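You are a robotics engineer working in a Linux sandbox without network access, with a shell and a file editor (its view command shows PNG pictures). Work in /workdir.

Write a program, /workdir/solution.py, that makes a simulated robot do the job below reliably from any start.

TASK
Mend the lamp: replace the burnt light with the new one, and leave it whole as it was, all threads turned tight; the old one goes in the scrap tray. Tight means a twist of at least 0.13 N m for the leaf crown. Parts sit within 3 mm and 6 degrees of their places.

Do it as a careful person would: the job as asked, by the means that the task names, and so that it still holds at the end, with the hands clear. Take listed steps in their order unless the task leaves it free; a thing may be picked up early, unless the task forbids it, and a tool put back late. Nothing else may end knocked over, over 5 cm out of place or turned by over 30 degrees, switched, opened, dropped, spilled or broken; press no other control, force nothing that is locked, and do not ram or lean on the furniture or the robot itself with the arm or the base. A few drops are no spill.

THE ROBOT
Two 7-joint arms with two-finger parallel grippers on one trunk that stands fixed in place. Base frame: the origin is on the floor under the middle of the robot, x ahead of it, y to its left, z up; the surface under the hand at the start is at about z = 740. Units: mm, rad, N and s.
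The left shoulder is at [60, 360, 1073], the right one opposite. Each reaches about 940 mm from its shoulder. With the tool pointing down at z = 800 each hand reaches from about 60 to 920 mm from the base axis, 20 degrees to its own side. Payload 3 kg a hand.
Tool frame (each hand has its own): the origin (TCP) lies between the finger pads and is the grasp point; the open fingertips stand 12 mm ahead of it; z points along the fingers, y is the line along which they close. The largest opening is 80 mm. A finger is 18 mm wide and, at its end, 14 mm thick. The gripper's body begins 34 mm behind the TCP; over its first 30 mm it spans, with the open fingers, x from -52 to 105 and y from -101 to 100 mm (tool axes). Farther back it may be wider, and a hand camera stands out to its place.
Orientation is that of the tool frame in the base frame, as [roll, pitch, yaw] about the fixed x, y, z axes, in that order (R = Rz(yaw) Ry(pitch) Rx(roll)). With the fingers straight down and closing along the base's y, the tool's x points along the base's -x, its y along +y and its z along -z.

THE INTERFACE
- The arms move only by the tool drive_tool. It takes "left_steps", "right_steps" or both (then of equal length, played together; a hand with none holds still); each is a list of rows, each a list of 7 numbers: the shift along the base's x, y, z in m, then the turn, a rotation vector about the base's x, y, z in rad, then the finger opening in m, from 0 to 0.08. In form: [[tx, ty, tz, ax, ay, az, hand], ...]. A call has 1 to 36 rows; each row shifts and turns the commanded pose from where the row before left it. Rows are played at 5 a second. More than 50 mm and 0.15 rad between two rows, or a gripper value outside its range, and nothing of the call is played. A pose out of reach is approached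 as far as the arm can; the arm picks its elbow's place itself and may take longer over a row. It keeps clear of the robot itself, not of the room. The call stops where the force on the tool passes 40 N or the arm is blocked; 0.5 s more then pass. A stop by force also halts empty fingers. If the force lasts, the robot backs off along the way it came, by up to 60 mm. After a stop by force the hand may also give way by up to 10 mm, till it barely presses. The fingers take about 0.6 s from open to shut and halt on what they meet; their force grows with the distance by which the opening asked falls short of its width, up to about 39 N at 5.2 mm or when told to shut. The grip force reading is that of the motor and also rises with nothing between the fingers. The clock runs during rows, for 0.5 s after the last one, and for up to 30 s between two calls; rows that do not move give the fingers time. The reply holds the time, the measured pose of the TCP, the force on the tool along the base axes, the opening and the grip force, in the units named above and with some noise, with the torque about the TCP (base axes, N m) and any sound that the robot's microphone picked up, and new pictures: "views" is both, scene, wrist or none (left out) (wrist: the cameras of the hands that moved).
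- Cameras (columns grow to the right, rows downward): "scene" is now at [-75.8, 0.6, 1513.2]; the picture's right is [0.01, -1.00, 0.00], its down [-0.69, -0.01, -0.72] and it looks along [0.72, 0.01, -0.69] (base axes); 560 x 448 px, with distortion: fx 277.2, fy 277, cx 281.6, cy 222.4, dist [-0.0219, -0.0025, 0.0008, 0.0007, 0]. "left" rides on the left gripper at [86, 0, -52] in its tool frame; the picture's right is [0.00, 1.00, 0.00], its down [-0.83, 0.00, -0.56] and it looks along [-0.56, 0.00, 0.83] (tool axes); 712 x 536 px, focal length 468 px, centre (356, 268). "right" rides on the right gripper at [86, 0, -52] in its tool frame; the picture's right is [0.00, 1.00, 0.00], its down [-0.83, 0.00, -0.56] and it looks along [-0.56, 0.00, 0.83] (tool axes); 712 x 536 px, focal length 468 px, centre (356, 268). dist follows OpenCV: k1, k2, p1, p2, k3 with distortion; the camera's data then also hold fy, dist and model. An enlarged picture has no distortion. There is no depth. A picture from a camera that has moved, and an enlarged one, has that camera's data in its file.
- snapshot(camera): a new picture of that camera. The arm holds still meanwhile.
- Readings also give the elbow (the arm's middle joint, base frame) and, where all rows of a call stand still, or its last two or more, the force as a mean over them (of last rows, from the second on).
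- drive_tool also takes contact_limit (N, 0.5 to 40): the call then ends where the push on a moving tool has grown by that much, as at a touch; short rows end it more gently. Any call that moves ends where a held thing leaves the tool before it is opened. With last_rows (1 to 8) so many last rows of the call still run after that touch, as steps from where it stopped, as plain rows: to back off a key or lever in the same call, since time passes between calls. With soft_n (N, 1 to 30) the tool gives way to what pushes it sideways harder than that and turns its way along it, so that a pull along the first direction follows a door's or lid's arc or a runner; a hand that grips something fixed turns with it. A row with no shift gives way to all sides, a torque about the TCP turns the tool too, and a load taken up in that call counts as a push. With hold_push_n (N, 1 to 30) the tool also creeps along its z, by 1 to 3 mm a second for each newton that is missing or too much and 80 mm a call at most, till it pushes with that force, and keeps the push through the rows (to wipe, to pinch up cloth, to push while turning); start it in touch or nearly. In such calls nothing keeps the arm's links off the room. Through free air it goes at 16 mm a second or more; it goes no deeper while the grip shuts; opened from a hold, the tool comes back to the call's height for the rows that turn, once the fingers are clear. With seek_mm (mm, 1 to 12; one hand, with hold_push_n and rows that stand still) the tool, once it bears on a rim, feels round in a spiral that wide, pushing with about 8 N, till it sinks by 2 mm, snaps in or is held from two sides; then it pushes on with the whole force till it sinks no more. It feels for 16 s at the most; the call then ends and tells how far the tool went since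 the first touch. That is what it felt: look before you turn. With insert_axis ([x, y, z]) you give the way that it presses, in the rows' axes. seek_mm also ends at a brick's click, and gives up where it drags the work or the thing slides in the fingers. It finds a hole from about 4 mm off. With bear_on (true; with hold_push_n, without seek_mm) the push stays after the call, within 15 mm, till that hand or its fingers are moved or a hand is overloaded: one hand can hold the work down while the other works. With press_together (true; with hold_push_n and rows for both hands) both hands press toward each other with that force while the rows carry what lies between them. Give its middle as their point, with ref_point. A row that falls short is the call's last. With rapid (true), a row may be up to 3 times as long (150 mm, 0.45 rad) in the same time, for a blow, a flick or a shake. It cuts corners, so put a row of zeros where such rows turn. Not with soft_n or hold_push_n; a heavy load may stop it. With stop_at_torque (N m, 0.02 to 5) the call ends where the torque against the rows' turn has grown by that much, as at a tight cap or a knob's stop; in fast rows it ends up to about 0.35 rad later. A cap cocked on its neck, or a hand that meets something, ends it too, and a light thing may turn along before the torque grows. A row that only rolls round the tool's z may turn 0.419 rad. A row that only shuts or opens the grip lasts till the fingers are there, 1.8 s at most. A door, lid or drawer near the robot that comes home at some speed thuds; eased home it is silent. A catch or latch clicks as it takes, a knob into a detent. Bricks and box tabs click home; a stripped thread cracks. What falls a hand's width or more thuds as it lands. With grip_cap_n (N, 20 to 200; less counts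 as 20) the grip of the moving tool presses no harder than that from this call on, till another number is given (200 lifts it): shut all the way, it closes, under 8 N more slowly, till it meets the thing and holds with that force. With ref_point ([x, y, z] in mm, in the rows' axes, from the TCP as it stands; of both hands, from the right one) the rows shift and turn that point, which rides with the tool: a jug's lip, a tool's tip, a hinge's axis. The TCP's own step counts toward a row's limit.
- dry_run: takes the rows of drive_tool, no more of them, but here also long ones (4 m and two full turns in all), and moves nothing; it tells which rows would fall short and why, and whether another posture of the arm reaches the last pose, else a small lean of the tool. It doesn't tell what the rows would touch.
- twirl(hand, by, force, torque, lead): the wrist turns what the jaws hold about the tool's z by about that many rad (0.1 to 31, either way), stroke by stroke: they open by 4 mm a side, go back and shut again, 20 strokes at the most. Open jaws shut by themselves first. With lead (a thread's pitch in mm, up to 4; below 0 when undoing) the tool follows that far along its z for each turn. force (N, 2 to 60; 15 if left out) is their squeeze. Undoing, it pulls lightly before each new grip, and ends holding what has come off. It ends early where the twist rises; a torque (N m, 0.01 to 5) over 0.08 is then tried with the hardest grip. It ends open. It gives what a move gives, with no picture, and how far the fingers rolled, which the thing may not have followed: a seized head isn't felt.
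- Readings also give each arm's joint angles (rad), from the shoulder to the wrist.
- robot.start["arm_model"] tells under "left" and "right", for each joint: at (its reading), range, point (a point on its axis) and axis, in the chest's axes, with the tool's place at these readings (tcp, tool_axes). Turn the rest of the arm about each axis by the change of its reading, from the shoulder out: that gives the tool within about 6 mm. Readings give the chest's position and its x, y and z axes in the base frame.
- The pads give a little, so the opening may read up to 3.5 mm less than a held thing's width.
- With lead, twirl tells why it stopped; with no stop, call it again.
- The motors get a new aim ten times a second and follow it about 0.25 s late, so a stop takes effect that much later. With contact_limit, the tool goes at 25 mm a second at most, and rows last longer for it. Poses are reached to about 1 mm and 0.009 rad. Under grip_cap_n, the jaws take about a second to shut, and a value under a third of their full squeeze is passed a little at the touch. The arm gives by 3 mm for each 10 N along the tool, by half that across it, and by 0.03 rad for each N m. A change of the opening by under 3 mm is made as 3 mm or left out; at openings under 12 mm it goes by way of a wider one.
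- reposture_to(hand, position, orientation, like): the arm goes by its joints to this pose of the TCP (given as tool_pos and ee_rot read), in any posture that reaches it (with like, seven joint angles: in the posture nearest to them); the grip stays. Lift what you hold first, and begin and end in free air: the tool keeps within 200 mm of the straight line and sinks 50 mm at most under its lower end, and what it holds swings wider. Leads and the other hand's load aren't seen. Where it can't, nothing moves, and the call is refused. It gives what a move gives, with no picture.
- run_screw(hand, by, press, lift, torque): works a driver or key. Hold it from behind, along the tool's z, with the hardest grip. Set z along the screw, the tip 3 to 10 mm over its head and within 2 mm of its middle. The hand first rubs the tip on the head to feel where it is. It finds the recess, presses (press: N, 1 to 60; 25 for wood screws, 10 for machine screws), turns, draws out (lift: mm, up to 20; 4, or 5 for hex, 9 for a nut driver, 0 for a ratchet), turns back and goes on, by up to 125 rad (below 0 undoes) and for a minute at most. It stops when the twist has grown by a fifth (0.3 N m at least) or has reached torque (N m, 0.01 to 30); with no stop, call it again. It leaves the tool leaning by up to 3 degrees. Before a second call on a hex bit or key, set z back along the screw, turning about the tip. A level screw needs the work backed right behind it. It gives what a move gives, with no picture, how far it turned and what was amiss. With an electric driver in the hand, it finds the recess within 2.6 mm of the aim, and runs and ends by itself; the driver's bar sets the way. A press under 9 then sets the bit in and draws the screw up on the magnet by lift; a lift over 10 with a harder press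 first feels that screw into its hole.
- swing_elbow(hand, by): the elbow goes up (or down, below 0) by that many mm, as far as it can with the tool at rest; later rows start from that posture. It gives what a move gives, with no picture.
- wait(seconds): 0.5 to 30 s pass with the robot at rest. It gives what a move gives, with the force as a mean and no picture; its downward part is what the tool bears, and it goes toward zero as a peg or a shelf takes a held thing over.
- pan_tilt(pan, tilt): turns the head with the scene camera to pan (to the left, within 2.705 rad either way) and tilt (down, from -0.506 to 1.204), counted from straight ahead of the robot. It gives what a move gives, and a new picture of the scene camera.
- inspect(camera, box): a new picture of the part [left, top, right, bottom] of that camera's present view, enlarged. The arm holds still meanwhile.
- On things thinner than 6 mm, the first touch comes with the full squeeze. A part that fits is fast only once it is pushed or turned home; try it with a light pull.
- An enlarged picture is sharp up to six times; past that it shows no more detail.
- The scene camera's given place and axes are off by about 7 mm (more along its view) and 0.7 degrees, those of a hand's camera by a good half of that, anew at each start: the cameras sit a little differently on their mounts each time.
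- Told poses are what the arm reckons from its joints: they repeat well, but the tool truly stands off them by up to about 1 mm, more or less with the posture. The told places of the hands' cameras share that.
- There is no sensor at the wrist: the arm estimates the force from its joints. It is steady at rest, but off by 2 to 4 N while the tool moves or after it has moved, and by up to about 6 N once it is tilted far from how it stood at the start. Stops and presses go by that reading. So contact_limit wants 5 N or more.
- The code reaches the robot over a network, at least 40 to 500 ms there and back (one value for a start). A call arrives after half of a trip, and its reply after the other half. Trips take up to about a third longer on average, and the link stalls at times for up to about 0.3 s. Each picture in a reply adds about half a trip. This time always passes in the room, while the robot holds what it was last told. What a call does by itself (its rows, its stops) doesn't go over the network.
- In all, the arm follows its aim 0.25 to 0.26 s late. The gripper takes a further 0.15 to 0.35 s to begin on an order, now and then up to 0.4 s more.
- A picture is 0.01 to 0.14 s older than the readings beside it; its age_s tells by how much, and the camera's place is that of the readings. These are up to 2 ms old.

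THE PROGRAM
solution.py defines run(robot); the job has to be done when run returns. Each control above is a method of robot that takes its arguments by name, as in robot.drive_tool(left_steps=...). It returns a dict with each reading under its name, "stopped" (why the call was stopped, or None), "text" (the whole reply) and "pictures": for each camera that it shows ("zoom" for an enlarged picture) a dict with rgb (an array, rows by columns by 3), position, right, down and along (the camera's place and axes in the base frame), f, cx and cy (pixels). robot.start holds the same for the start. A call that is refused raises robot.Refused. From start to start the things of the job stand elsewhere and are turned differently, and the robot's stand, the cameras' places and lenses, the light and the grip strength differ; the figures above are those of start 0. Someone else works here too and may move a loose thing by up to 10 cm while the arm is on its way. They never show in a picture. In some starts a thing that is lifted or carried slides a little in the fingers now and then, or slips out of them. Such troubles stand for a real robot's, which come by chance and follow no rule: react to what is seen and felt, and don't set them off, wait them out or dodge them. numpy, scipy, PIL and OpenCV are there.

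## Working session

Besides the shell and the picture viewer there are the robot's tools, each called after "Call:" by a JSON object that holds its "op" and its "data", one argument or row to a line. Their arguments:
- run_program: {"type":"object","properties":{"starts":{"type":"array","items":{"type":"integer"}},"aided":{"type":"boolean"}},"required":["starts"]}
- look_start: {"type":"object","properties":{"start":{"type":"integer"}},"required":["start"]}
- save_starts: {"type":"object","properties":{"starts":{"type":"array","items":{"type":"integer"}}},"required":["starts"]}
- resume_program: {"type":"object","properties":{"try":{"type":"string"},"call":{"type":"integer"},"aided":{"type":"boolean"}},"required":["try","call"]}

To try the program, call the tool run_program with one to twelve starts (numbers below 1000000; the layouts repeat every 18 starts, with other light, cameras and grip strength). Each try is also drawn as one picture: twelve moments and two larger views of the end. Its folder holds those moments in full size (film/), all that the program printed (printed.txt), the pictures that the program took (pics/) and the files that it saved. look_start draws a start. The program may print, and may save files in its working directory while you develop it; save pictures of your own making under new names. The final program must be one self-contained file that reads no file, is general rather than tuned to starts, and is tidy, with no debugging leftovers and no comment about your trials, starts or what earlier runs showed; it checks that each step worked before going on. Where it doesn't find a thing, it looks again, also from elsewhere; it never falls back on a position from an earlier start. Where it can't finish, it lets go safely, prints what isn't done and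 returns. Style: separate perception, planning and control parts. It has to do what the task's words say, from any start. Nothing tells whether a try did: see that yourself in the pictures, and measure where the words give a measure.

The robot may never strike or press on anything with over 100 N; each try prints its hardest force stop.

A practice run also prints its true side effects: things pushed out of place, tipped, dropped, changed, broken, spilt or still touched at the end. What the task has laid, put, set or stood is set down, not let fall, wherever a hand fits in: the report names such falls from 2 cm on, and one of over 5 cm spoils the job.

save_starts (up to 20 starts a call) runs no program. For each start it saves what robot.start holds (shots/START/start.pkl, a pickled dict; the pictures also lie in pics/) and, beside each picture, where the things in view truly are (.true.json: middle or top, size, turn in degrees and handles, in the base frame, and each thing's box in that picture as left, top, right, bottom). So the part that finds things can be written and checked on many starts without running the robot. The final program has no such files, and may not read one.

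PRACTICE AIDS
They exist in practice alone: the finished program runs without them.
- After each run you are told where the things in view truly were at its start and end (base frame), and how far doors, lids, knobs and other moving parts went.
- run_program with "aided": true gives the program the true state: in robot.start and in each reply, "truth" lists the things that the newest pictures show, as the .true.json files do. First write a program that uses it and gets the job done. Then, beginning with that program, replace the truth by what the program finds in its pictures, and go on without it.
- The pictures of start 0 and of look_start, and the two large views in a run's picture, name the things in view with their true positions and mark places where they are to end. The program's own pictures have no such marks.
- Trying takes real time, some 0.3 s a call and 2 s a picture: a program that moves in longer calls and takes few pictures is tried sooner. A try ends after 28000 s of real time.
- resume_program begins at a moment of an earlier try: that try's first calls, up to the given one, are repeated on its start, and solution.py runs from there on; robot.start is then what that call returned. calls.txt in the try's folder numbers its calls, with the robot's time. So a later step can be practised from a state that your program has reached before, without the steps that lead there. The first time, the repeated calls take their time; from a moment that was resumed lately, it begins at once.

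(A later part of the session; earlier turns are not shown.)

```bash
cd /workdir && cat src/p7*.py
```

```text
class Job:
    """The job, in steps that can each be tried again from wherever a setback left off."""

    def __init__(self, robot):
        self.link, self.world = Link(robot), World()
        self.worker, self.helper = (Arm(self.link, side) for side in ("left", "right"))
        self.fast = {BURNT_LIGHT, CROWN}        # the parts that can't just be lifted off
        self.reserved = []                      # postures that no part may be parked in the way of
        self.pulls = itertools.count()          # each pull on the burnt light is tried from another side

    def steps(self):
        return [("look the table over", self.survey),
                *((f"take off the {part.name}", partial(self.take_off, part)) for part in STACK[::-1]),
                ("put the burnt light in the scrap tray", self.scrap),
                ("fit the new light", self.fit_light),
                *((f"put on the {part.name}", partial(self.put_on, part)) for part in STACK[:-1]),
                ("screw the leaf crown tight", self.screw_on),
                ("see that the burnt light is still in the tray", self.scrap)]

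    def insist(self, step, tries=10):
        """Try a step till it works."""
        for tried in range(1, tries + 1):
            try:
                if tried > 1:
                    self.recover()
                for part in list(self.world.missing):
                    self.locate(part)
                return step()
            except Setback as setback:
                print(f"setback: {setback}")
                if tried == tries:
                    raise

    def recover(self):
        """Note what was lost, and take the empty hands up out of harm's way."""
        for arm in (self.helper, self.worker):
            if arm.lost is not None:
                self.world.lose(*arm.lost)
                arm.lost = None
            if arm.load is None and arm.tool.place[2] < CLEAR_Z - 5:
                arm.set_opening(max(arm.opening, min(arm.gap + 30, 80)))
                arm.feel(CLEAR_Z, 5, 2 * TOUCH)

    def withdraw(self):
        """Set down what is still held, and take both hands away."""
        for arm in sorted((self.worker, self.helper), key=lambda arm: arm.tool.place[2]):
            for action in (self.park, self.let_go, self.go_home):
                with suppress(Setback):
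                    self.recover()
                with suppress(Setback):
                    action(arm)

    # ---------------------------------------------------------------- getting about and looking

    def other(self, arm):
        return self.helper if arm is self.worker else self.worker

    def way_to(self, arm, goal, *onward):
        """A free path to a posture, and straight on through more, that the arm can follow; None if there is none."""
        other = self.other(arm)
        cloud = np.concatenate([self.world.cloud(), other.tool.outward(hand_skin(other.gap))])
        paths = itertools.islice(routes(arm.reach, arm.posture, goal, arm.gap, cloud, arm.load), 20)
        return next(filter(arm.can_follow, (path + (path_through([goal, *onward], 15) if onward else []) for path in paths)), None)

    def travel(self, arm, goal):
        arm.follow(first([self.way_to(arm, goal)], f"the {arm.side} hand finds no free way"))

    def go_home(self, arm):
        if np.linalg.norm(arm.posture - arm.reach.home) > 10:
            self.travel(arm, arm.reach.home)

    def engage(self, arm):
        """Give an arm the table to itself, and have its camera calibrated."""
        self.go_home(self.other(arm))
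        if arm.mount is None:
            self.calibrate(arm, arm.reach.shoulder + 680 * heading(arm.reach.radial(self.world.foot.place)))

    def calibrate(self, arm, place):
        """Calibrate a hand's camera over the mat around a place; the views that this took."""
        pictures = [arm.first_picture]
        for posture in calibration_postures(arm.reach, place):
            self.travel(arm, posture)
            pictures.append(arm.picture())
        arm.balance = white_balance(pictures)
        arm.mount = first([calibrate_mount(pictures, arm.tool, arm.balance)], f"the {arm.side} camera couldn't be calibrated")
        return [View(picture, arm.mount, arm.balance) for picture in pictures]

    def look(self, arm):
        view = View(arm.picture(), arm.mount, arm.balance)
        view.known = self.world.parts | ({} if arm.load is None else {arm.load[0]: arm.held_pose})
        return view

    def look_in_hand(self, arm, resting=False):
        """See how the held part sits in the fingers now; the view that showed it."""
        part, view = arm.load[0], self.look(arm)
        pose = pose_in_hand(part, arm.held_pose, arm.tool, view, resting)
        if pose is not None:
            arm.load, view.known[part] = (part, arm.tool.inverse() @ pose), pose
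        return view

    def views_of(self, place, height, asides=(0.0,)):
        """Views of a place from above, by the first arm that gets there; none if neither does."""
        busy = [arm for arm in (self.worker, self.helper) if arm.load is not None]
        for arm in busy or (self.worker, self.helper):
            views = []
            for aside in asides:
                for posture in itertools.islice(lookouts(arm.reach, place, height, aside, self.world.cloud()), 1):
                    self.engage(arm)
                    self.travel(arm, posture)
                    views.append(self.look(arm))
            if views:
                return views
        return []

    def look_at_lamp(self, part):
        """Note just where the rod stands; the pose of the part if it sits on it, else None."""
        views = self.views_of(self.world.rod.at(50), 180, [0.3 * self.worker.reach.sign])
        self.world.foot = first((sight_foot(self.world.foot, view) for view in views), "the lamp's foot isn't in its place")
        return find_on_rod(part, self.world.rod, views)

    def seek(self, part, place):
        """The pose of a part if a wide look around a place shows it and two close ones bear that out, else None."""
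        world, pose = self.world, None
        others = [*world.parts.items(), *world.cleats(), (ROD, world.rod)]
        for height, asides, reach in ((320, [0.0], 260), (190, [-0.45, 0.45], 45)):
            views = self.views_of(place, height, asides)
            pose = views and find_part(part, views, world.floor(place, reach), others, [(FOOT, world.foot), (TRAY, world.tray)])
            if not pose:
                return None
            place = standing(pose.at(part.height / 2), TABLE_Z).place
        return pose

    def locate(self, part):
        """Find a missing part: on the rod, around where it was lost, or anywhere on the mat."""
        near, pose = self.world.missing[part], None
        if near[2] > FOOT_TOP and FOOT.covers(self.world.foot.inward(near), 20):
            pose = self.look_at_lamp(part)
        if pose is None:
            pose = first((self.seek(part, place) for place in search_places(self.world, near)), f"the {part.name} isn't to be seen")
        self.world.put(part, pose)

    def locate_tray(self):
        """Note where the tray is now; the views that showed it."""
        for place in search_places(self.world, self.world.tray.place):
            views = self.views_of(place, 280)
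            for tray in filter(None, map(find_tray, views)):
                self.world.move_tray(tray)
                return views
        raise Setback("the scrap tray isn't to be seen")

    def scene_views(self):
        """Views from the head: ahead, and then to the sides and farther off."""
        for pan, tilt in ((0.0, 0.8), (0.5, 0.8), (-0.5, 0.8), (0.0, 0.5)):
            picture = self.link.call("pan_tilt", pan=pan, tilt=tilt)["pictures"]["scene"]
            yield View(picture, balance=white_balance([picture]))

    # ---------------------------------------------------------------- taking and leaving parts

    def close_in(self, arm, part, grip):
        """Bring the open hand around a part, seeing on the way that it is still there."""
        self.engage(arm)
        arm.set_opening(opening_for(part))
        self.travel(arm, hovering(grip, self.world))
        before = self.world.parts[part]
        shift = (self.confirm(part, [self.look(arm)]).place - before.place) * [1, 1, 0] * (not self.world.seated(part))
        if np.linalg.norm(shift) > 4:
            raise Setback(f"the {part.name} has moved")
        grip = moved(grip, shift)
        arm.move(hovering(grip, self.world))
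        if arm.feel(grip[2], 5):
            self.world.lose(part)
            raise Setback(f"the hand met something on its way to the {part.name}")
        arm.centre(grip)

    def confirm(self, part, views):
        """See that a part is about where it was thought to be; its pose."""
        pose = find_again(part, self.world.parts[part], views)
        if pose is None:
            self.world.lose(part)
            raise Setback(f"the {part.name} isn't where it was")
        self.world.put(part, pose)
        return pose

    def grasp(self, arm, part):
        in_hand = arm.tool.inverse() @ self.world.parts[part]
        arm.set_opening(0)
        if not 0.7 < arm.gap / (2 * part.radius) < 1.1:
            self.world.lose(part)
            raise Setback(f"the fingers didn't shut on the {part.name}")
        del self.world.parts[part]
        arm.load = part, between_pads(in_hand)

    def pick(self, part, arms):
        """Have the part in the hand of the first of these arms that can take it, not yet lifted; that arm."""
        for arm in (self.worker, self.helper):
            if arm.holds(part):
                return arm
            self.park(arm, self.worker)
        for other in self.world.above(part):
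            self.take_off(other)
        if part in self.fast:
            self.unscrew() if part is CROWN else self.pull_light()
            return self.worker
        cloud, pose = self.world.cloud(), self.world.parts[part]
        options = [(cost + 8 * rank, rank, grip) for rank, arm in enumerate(arms)
                   for cost, grip in itertools.islice(grips(arm.reach, part, pose, cloud), 1)]
        _, rank, grip = first(sorted(options), f"no hand gets at the {part.name}")
        self.close_in(arms[rank], part, grip)
        self.grasp(arms[rank], part)
        self.look_in_hand(arms[rank], resting=True)
        return arms[rank]

    def unscrew(self):
        """Turn the crown stroke by stroke, till it comes up."""
        arm, world = self.worker, self.world
        self.close_in(arm, CROWN, on_crown(arm.reach, world.rod, world.parts[CROWN], 0))
        for _ in range(12):
            self.grasp(arm, CROWN)
            arm.screw(world.rod, STROKE)
            if arm.tug():
                self.fast.remove(CROWN)
                return
            self.release(arm)
            arm.screw(world.rod, -STROKE)
        raise Setback("the leaf crown doesn't come off")

    def pull_light(self):
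        """Pull the burnt light out of its seat while the other hand holds the foot down."""
        worker, helper = self.worker, self.helper
        pairs = itertools.cycle(pull_postures(worker.reach, helper.reach, self.world))
        pull, _ = first(itertools.islice(pairs, next(self.pulls), None), "the hands don't both get at the lamp")
        self.close_in(worker, BURNT_LIGHT, pull)
        self.grasp(worker, BURNT_LIGHT)
        try:
            ways = (self.way_to(helper, backed_off(press), moved(press, 8 * UP)) for _, press in press_postures(helper.reach, pull, self.world))
            helper.follow(first(ways, "the helping hand doesn't get at the foot"))
            if not helper.feel(helper.posture[2] - 16):
                raise Setback("the helping hand didn't meet the foot")
            helper.strain(-1.5, HOLD_DOWN)
            if not worker.strain(1.5, HARDEST_PUSH, until="pop"):
                raise Setback("the burnt light didn't come out")
            self.fast.remove(BURNT_LIGHT)
        finally:
            if BURNT_LIGHT in self.fast and worker.load is not None:
                worker.move(pull, 3)
                self.release(worker)
            if helper.tool.place[2] < FOOT_TOP + 35:
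                press = at_height(helper.posture, helper.tool.place[2])
                helper.move(moved(press, 10 * UP), 4)
                helper.move(backed_off(press))
            self.go_home(helper)

    def lift(self, arm):
        """Raise the held part clear of what it stands on or in."""
        part, world, pose = arm.load[0], self.world, arm.held_pose
        if not world.on_rod(pose):
            lowest = pose.outward(part.skin)[:, 2].min()
            arm.move(moved(arm.posture, max(TABLE_Z + 45 - lowest, 0) * UP), 8)
        elif pose.place[2] < ROD_TOP + 8:
            low = threading(*arm.load, arm.posture[3], world.rod, pose.place[2] + 1)
            arm.move(low, 3)
            stuck = arm.feel(low[2] + ROD_TOP + 12 - pose.place[2], 5, 1.5 * TOUCH)
            view = self.look_in_hand(arm)
            dragged = part is SHADE and world.seated(DIFFUSER) and not light_is_covered(world.rod, view)
            if stuck or dragged or sight_foot(world.foot, view) is None:
                arm.feel(low[2] - 1, 4)
                self.release(arm)
                arm.feel(CLEAR_Z, 5, 2 * TOUCH)
                for each in (DIFFUSER, SHADE) if dragged else (part,):
                    world.put(each, self.look_at_lamp(each) or standing(world.rod.place, resting_height(each)))
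                raise Setback(f"the {part.name} took something along")

    def carry(self, arm, spots):
        """Bring the held part over one of the spots; the view from there."""
        self.lift(arm)
        self.travel(arm, moved(self.placement(arm, spots), 40 * UP))
        return self.look_in_hand(arm)

    def placement(self, arm, spots):
        return first(placements(arm.reach, *arm.load, spots, self.world.cloud()),
                     f"there is no room to set the {arm.load[0].name} down")

    def set_down(self, arm, spots):
        """Lower the held part till it bears on a spot, let go and see that it stays."""
        part, posture = arm.load[0], self.placement(arm, spots)
        self.travel(arm, moved(posture, 14 * UP))
        if not arm.feel(posture[2] - 8) or arm.tool.place[2] > posture[2] + 10:
            self.world.shun(arm.held_pose.place)
            raise Setback(f"the {part.name} didn't come to rest where it should")
        self.release(arm)
        arm.move(hovering(arm.posture, self.world), 8)
        self.confirm(part, [self.look(arm)])

    def release(self, arm):
        part = arm.load[0]
        arm.ease()
        self.world.put(part, at_rest(part, arm.held_pose))
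        arm.load = None
        arm.set_opening(opening_for(part))

    def let_go(self, arm):
        """Set what an arm holds on whatever is under it."""
        if arm.load is not None:
            arm.feel(TABLE_Z + hand_depth(arm.posture[4]), 4)
            self.release(arm)

    def park(self, arm, *takers):
        """Set what an arm holds on the mat, in reach of the arms that are to take it."""
        if arm.load is not None:
            reaches = [taker.reach for taker in (arm, *takers)]
            spots = parking_spots(self.world, arm.load[0], reaches, arm.tool.place, self.reserved)
            self.carry(arm, spots)
            self.set_down(arm, spots)

    def fetch(self, part):
        """Have the worker hold a part so that it can go down the rod, gripping anew as needed; the azimuth for that."""
        for _ in range(4):
            arm = self.pick(part, (self.worker, self.helper))
            if arm is self.worker:
                for azimuth in threading_azimuths(arm.reach, *arm.load, self.world):
                    return azimuth
            self.park(arm, self.worker)
        raise Setback(f"the {part.name} can't be held the right way up")

    def thread(self, part):
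        """Bring a part down the rod till it rests on what is under it, and keep hold of it."""
        arm, world, azimuth = self.worker, self.world, self.fetch(part)
        if world.on_rod(arm.held_pose):
            azimuth = arm.posture[3]
        else:
            self.lift(arm)
            self.travel(arm, threading(*arm.load, azimuth, world.rod, ROD_TOP + 14))
            if sight_foot(world.foot, self.look_in_hand(arm)) is None:
                self.look_at_lamp(part)
                raise Setback("the lamp's foot has moved")
        height = min(arm.held_pose.place[2] + 3, ROD_TOP + 6)
        for nudge in NUDGES:
            first(threading_azimuths(arm.reach, *arm.load, world), f"the {part.name} has slid too far in the fingers")
            posture = moved(threading(*arm.load, azimuth, world.rod, height), nudge)
            arm.move(posture, 3)
            arm.feel(posture[2] - height + resting_height(part) - 6, 3)
            if arm.held_pose.place[2] > resting_height(part) + 2.5:
                self.look_in_hand(arm)
            if arm.held_pose.place[2] <= resting_height(part) + 2.5:
                return
            height = arm.held_pose.place[2] + 3
            arm.move(at_height(arm.posture, arm.tool.place[2] + 3), 3)
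        self.park(arm)
        self.look_at_lamp(part)
        raise Setback(f"the {part.name} doesn't go down the rod")

    def check_seat(self, part):
        """Take the open hand off a part on the rod, and see that it sits where it belongs."""
        self.worker.feel(CLEAR_Z, 5, 2 * TOUCH)
        self.world.lose(part)
        self.world.put(part, first([self.look_at_lamp(part)], f"the {part.name} isn't on the rod"))
        if not self.world.seated(part):
            raise Setback(f"the {part.name} sits too high")

    # ---------------------------------------------------------------- the steps

    def survey(self):
        world = self.world
        for arm in (self.helper, self.worker):
            self.go_home(arm)
        scenes, views = itertools.tee(self.scene_views())
        spot = first(map(spot_lamp, views), "the lamp isn't to be seen")
        self.worker, self.helper = sorted((self.worker, self.helper), key=lambda arm: arm.reach.distance(spot))
        views = self.calibrate(self.worker, spot)
        foot = first([find_foot(spot, views[-2:])], "the lamp's foot isn't to be seen")
        views = [next(scenes), *(view.above_fingers() for view in views)]
        world.tray = first(map(find_tray, itertools.chain(views[::-1], scenes)), "the scrap tray isn't to be seen")
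        world.foot = foot
        world.map_table(np.any([bare_mat(view, world.grid) for view in views], 0))
        world.parts = {BURNT_LIGHT: world.rod}
        pair = first(pull_postures(self.worker.reach, self.helper.reach, world), "the hands don't both get at the lamp")
        self.reserved = list(zip((self.worker.reach, self.helper.reach), pair))
        world.parts |= {part: standing(foot.place, part.seat) for part in STACK}
        world.missing[NEW_LIGHT] = foot.place + 60 * unit(world.tray.place - foot.place)

    def take_off(self, part):
        self.park(self.pick(part, (self.worker, self.helper)), self.worker)

    def scrap(self):
        """Have the burnt light lie in the tray, and see that it does."""
        world, arms = self.world, (self.worker, self.helper)
        if not world.in_tray(BURNT_LIGHT):
            arm = self.pick(BURNT_LIGHT, arms)
            self.lift(arm)
            if next(placements(arm.reach, *arm.load, tray_spots(world.tray), world.cloud()), None) is None:
                self.park(arm, *arms)
                arm = self.pick(BURNT_LIGHT, sorted(arms, key=lambda arm: arm.reach.distance(world.tray.place)))
            if fit_block(TRAY, [world.tray], 8, [self.carry(arm, tray_spots(world.tray))]) is None:
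                self.locate_tray()
                self.carry(arm, tray_spots(world.tray))
            self.set_down(arm, tray_spots(world.tray))
        self.confirm(BURNT_LIGHT, self.locate_tray())
        if not world.in_tray(BURNT_LIGHT):
            raise Setback("the burnt light isn't in the tray")

    def fit_light(self):
        if NEW_LIGHT not in self.fast:
            heard = len(self.link.heard)
            self.thread(NEW_LIGHT)
            snapped = "snap" in self.link.heard[heard:] or self.worker.strain(-1.5, HARDEST_PUSH, until="snap")
            self.release(self.worker)
            if not snapped:
                raise Setback("the new light didn't snap in")
            self.fast.add(NEW_LIGHT)
        self.check_seat(NEW_LIGHT)

    def put_on(self, part):
        if not self.world.seated(part):
            self.thread(part)
            self.release(self.worker)
            self.check_seat(part)

    def screw_on(self):
        """Start the crown on its thread with the grip that brought it, then turn it on till it is tight."""
        arm, world = self.worker, self.world
        if CROWN in self.fast or world.seated(CROWN):
            self.close_in(arm, CROWN, on_crown(arm.reach, world.rod, world.parts[CROWN], STROKE))
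        else:
            self.thread(CROWN)
            arm.screw(world.rod, -STROKE)
            self.release(arm)
        self.fast.add(CROWN)
        for _ in range(12):
            start = on_crown(arm.reach, world.rod, world.parts[CROWN], STROKE - 0.4)
            arm.move(posture_at((*start[:2], max(arm.tool.place[2], start[2] - THREAD_LENGTH)), arm.posture[3], 0))
            arm.screw(world.rod, start[3] - arm.posture[3])
            if arm.tighten():
                break
        else:
            self.fast.remove(CROWN)
            world.lose(CROWN)
            raise Setback("the leaf crown doesn't get tight")
        self.check_seat(CROWN)
        if world.parts[CROWN].place[2] > CROWN.seat + 2.5:
            self.unscrew()
            raise Setback("the leaf crown didn't run down its thread")


def run(robot):
    job = Job(robot)
    steps = job.steps()
    try:
        while steps:
            job.insist(steps[0][1])
            steps.pop(0)
    except Setback:
        print("not done:", "; ".join(name for name, _ in steps))
    else:
        print("done: the lamp is mended")
    finally:
        job.withdraw()
```

```bash
cd /workdir && sed -n 125,215p src/p5*.py; cat dev/wrap.py; cat dev/lg.sh; cat dev/ed.py
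```

```text
        near = near[((near - [30, 0, -110]) ** 2).sum(1) < 210 ** 2]
        hinge = unit(np.cross(wrist - tool.place, tool.axis))
        from_hinge = cloud - wrist - np.clip((cloud - wrist) @ hinge, -70, 70)[:, None] * hinge
        return min(hand_distance(near, gap).min(initial=50), tool.place[2] - hand_depth(posture[4]) - floor,
                   np.linalg.norm(from_hinge, axis=1).min() - 64, wrist[2] - 68 - floor)


class World:
    """Where everything was last seen."""

    def __init__(self):
        self.foot = self.tray = None
        self.parts = {}         # the poses of the parts that are at rest
        self.missing = {}       # about where those are that have to be looked for
        self.grid = level_grid((250, -700), (1200, 900), 8, TABLE_Z)
        self.room = np.zeros(self.grid.shape[:2])       # distance to the mat's edge or to a strange thing
        self.strangers = np.array([[2000.0, 0, TABLE_Z]])

    @property
    def rod(self):
        return standing(self.foot.place, FOOT_TOP)

    def on_rod(self, pose):
        return np.hypot(*(pose.place - self.foot.place)[:2]) < 13 and pose.tilt < 0.5

    def seated(self, part):
        """Whether a part is as far down the rod as it goes without being turned."""
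        pose = self.parts.get(part)
        return pose is not None and self.on_rod(pose) and pose.place[2] < resting_height(part) + (6 if part.seat == FOOT_TOP else 3)

    def above(self, part):
        """The parts that stand higher on the rod than this one, from the top down."""
        tops = {other: pose.at(other.height)[2] for other, pose in self.parts.items() if self.on_rod(pose)}
        return sorted((other for other in tops if tops[other] > tops.get(part, np.inf)), key=tops.get, reverse=True)

    def in_tray(self, part):
        if part not in self.parts:
            return False
        middle = self.tray.inward(self.parts[part].at(part.height / 2))
        return TRAY.covers(middle, -8) and middle[2] < TRAY.height

    def put(self, part, pose):
        self.parts[part] = pose
        self.missing.pop(part, None)

    def lose(self, part, near=None):
        self.missing[part] = self.parts.pop(part).at(part.height / 2) if near is None else near

    def shun(self, place):
        """Take a place on the mat for no longer bare."""
        self.room = np.minimum(self.room, np.linalg.norm((self.grid - place)[..., :2], axis=-1) + 1)

    def move_tray(self, tray):
        """Note where the tray is now; what lies in it has gone along."""
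        for part in filter(self.in_tray, list(self.parts)):
            self.parts[part] = self.parts[part].shifted(tray.place - self.tray.place)
        self.tray = tray

    def cleats(self):
        return [(CLEAT, self.foot @ place) for place in CLEAT_PLACES]

    def map_table(self, bare):
        """Take all that is neither bare mat nor a known thing for something tall."""
        for block, pose, margin in ((FOOT, self.foot, 45), (TRAY, self.tray, 30)):
            bare = bare | block.covers(pose.inward(self.grid), margin)
        bare = cv2.morphologyEx(bare.astype(np.uint8), cv2.MORPH_OPEN, np.ones((3, 3)))
        regions = cv2.connectedComponents(bare, connectivity=4)[1]
        mat = (regions == regions[FOOT.covers(self.foot.inward(self.grid))][0]).astype(np.uint8)
        mat = cv2.morphologyEx(mat, cv2.MORPH_CLOSE, np.ones((7, 7)))
        table = cv2.erode(cv2.fillConvexPoly(np.zeros_like(mat), cv2.convexHull(cv2.findNonZero(mat)), 1), np.ones((9, 9)))
        behind = self.grid[..., 0] > self.foot.place[0]
        border = (cv2.dilate(mat, np.ones((3, 3))) > mat) & ((table > 0) | behind & (abs(self.grid[..., 1] - self.foot.place[1]) < 250))
        self.room = 8 * cv2.distanceTransform(mat, cv2.DIST_L2, 5)
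        self.strangers = (self.grid[border][::2] + np.arange(0, 280, 25)[:, None, None] * UP).reshape(-1, 3)

    def cloud(self):
        """Points on everything that a hand has to keep clear of."""
        points = [self.strangers] + [pose.outward(part.skin * [scale, scale, 1])
                                     for part, pose in self.parts.items() for scale in (0.5, 1)]
        if self.foot is not None:
            top = level_grid((-50, -50), (51, 51), 10, FOOT_TOP - TABLE_Z).reshape(-1, 3)
            points += [self.foot.outward(top), self.rod.outward(ROD.skin)]
            points += [pose.outward(cleat.edges()[0][::2]) for cleat, pose in self.cleats()]
        if self.tray is not None:
            points += [self.tray.outward(TRAY.edges()[0] * scale) for scale in ([1, 1, 1], [0.9, 0.88, 1], [0.88, 0.86, 0.5])]
        return np.concatenate(points)

    def floor(self, middle, reach):
        """A 4 mm grid of the places around a point where a part could rest; the others have no height."""
        floor = level_grid(middle[:2] - reach, middle[:2] + reach, 4, TABLE_Z)
        cells = np.clip(np.round((floor - self.grid[0, 0])[..., :2] / 8), 0, np.array(self.room.shape) - 1).astype(int)


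# ---- development logging (not part of the final file) ----
import pickle as _pickle, time as _time, inspect as _inspect, traceback as _tb, builtins as _bi
_LOG=[]; _F=open('log.txt','w'); _TR={}; _JOB=[]
def _w(*a): _bi.print(*a,file=_F,flush=True)
_SAID=[]
def print(*a):
    _w('PRINT',*a); _SAID.append(a)
    if _SAID.count(a)<3: _bi.print(f"{_JOB[0].link.readings['clock']:.0f}",*[str(x).replace('setback: the ','')[:50] for x in a],end='; ')
_SKIP=('tool_pos','ee_rot','wrist_force','moment','finger_gap','grip_force','joint angles','elbow','chest','head pan','clock','joints allow','mean force')
def _stack():
    out=[]; f=_inspect.currentframe()
    while f:
        n=f.f_code.co_name
        if n[0] not in '_<' and n not in('run','insist','drive','first','call','inner','picture') and f.f_globals is globals(): out.append(n)
        f=f.f_back
    return out[::-1]
_N=[0]; _call=Link.call
def _logged(self,control,**kw):
    r=_call(self,control,**kw); _N[0]+=1; st=_stack()
    for t in r.get('truth') or []:
        if 'centre' in t: _TR[t['name']]=t
    side=kw.get('hand') or kw.get('camera') or ('left' if 'left_steps' in kw else 'right' if 'right_steps' in kw else 'scene')
    if control=='dry_run':
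        if 'fall short' in r['text']: _w('   DRY',side,r['text'][:260].replace('\n',' '))
    elif control in('snapshot','pan_tilt'):
        pic=dict(r['pictures'][side]); pic['rgb']=cv2.imencode('.png',pic['rgb'])[1]
        a=[a for a in (_JOB[0].worker,_JOB[0].helper) if a.side==side or side=='scene'][0]; P=lambda p:None if p is None else (p.place,p.turn); W=_JOB[0].world
        _LOG.append(dict(tag=' '.join(st),side=side,pic=pic,p=a.tool.place,R=a.tool.turn,gap=a.gap,truth=r.get('truth'),mount=a.mount,balance=a.balance,
            load=a.load and (a.load[0].name,P(a.load[1])),parts={k.name:P(v) for k,v in W.parts.items()},foot=P(W.foot),tray=P(W.tray),call=_N[0]))
        _w(f'#{_N[0]} PIC {len(_LOG)-1}','>'.join(st))
    else:
        a=[a for a in (_JOB[0].worker,_JOB[0].helper) if a.side==side][0]; S=side; R=a.tool.turn
        extra=[l[:100+100*('reach' in l)] for l in r['text'].split('\n') if not any(k in l.split(':')[0] for k in _SKIP)]
        rows=np.array(kw.get(S+'_steps',[[0]*7])); miss=a.tool.place-a.aim.place-rows[:,:3].sum(0)*1000
        _w(f"#{_N[0]} {r['clock']:.0f} {S[0]} {'>'.join([s for s in st if s not in('move','follow')][-2:])}",np.round(a.tool.place,1).tolist(),round(np.arctan2(R[0,1],-R[1,1]),2),round(np.arctan2(R[2,0],-R[2,2]),3),
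           'e',np.round(miss,1).tolist(),'F',r[S+'_wrist_force'],'Mz',r[S+'_moment'][2],'g',r[S+'_finger_gap'],' | '.join(extra).replace('the force on the tool changed by as much as was asked','TOUCH')[:300],'Q',r[S+'_joint angles'],r[S+'_elbow'])
    return r
Link.call=_logged
def _fmt(shape,p):
    if not p: return 'None'
    s=f"{np.round(p.place,1).tolist()} tilt {np.degrees(p.tilt):.1f}"; t=_TR.get({'lamp foot':'marble lamp foot'}.get(shape.name,shape.name))
    if t: s+=f"  ERR {np.round(p.at(shape.height/2)-t['centre'],1).tolist()[:2]} z {t['foot_top_z'][0]} tilt {t['tilt']}"
    return s
def _spy(name,shape=None):
    f=globals()[name]
    def inner(*a,**k):
        t0=_time.process_time(); _AG.clear(); r=f(*a,**k); s=shape or a[0]
        _w('     SEE',name,s.name,_fmt(s,r),'ag',_AG[-1:],f'{_time.process_time()-t0:.1f}s'); return r
    globals()[name]=inner
_AG=[]; _lr=looks_right
def looks_right(part,fit,views): _AG.append(round(float(fit.agreement),2)); return _lr(part,fit,views)
for _n in('find_again','find_on_rod','pose_in_hand','find_part'): _spy(_n)
_spy('sight_foot',FOOT); _spy('find_foot',FOOT); _spy('find_tray',TRAY)
_routes=routes; _NR=[0]
def routes(reach,start,goal,gap,cloud,load):
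    yield from _routes(reach,start,goal,gap,cloud,load)
    _NR[0]+=1; _pickle.dump((reach.sign,start,goal,gap,cloud,load and (load[0].name,load[1].place,load[1].turn)),open(f'noway{_NR[0]}.pkl','wb'))
_init=Job.__init__
def _i(self,robot): _JOB[:]=[self]; _init(self,robot)
Job.__init__=_i
_run=run
def run(robot):
    try: _run(robot)
    except Exception: _w(_tb.format_exc()); _bi.print(_tb.format_exc()[-100:])
    finally: _pickle.dump(_LOG,open('log.pkl','wb'))
#!/bin/bash
# lg.sh run pattern before after [max]
grep -m${5:-1} -B$3 -A$4 -- "$2" /workdir/runs/$1/log.txt | sed 's/, /,/g; s/stopped in row/row/; s/ (left hand)//; s/; the commanded.*//; s/^ *//; '"${Q:-s/ Q \[.*//}" | cut -c1-${W:-165}
def sub(f,a,b):
    f='/workdir/src/'+[x for x in __import__('os').listdir('/workdir/src') if x.startswith(f)][0] if not f.startswith('/') else f
    s=open(f).read(); assert s.count(a)==1,(f,a,s.count(a)); open(f,'w').write(s.replace(a,b))
def between(f,a,b,new):
    f='/workdir/src/'+[x for x in __import__('os').listdir('/workdir/src') if x.startswith(f)][0]
    s=open(f).read(); assert s.count(a)==1,(a,s.count(a)); i=s.index(a); j=s.index(b,i+1) if b else len(s); open(f,'w').write(s[:i]+new+s[j:])
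```

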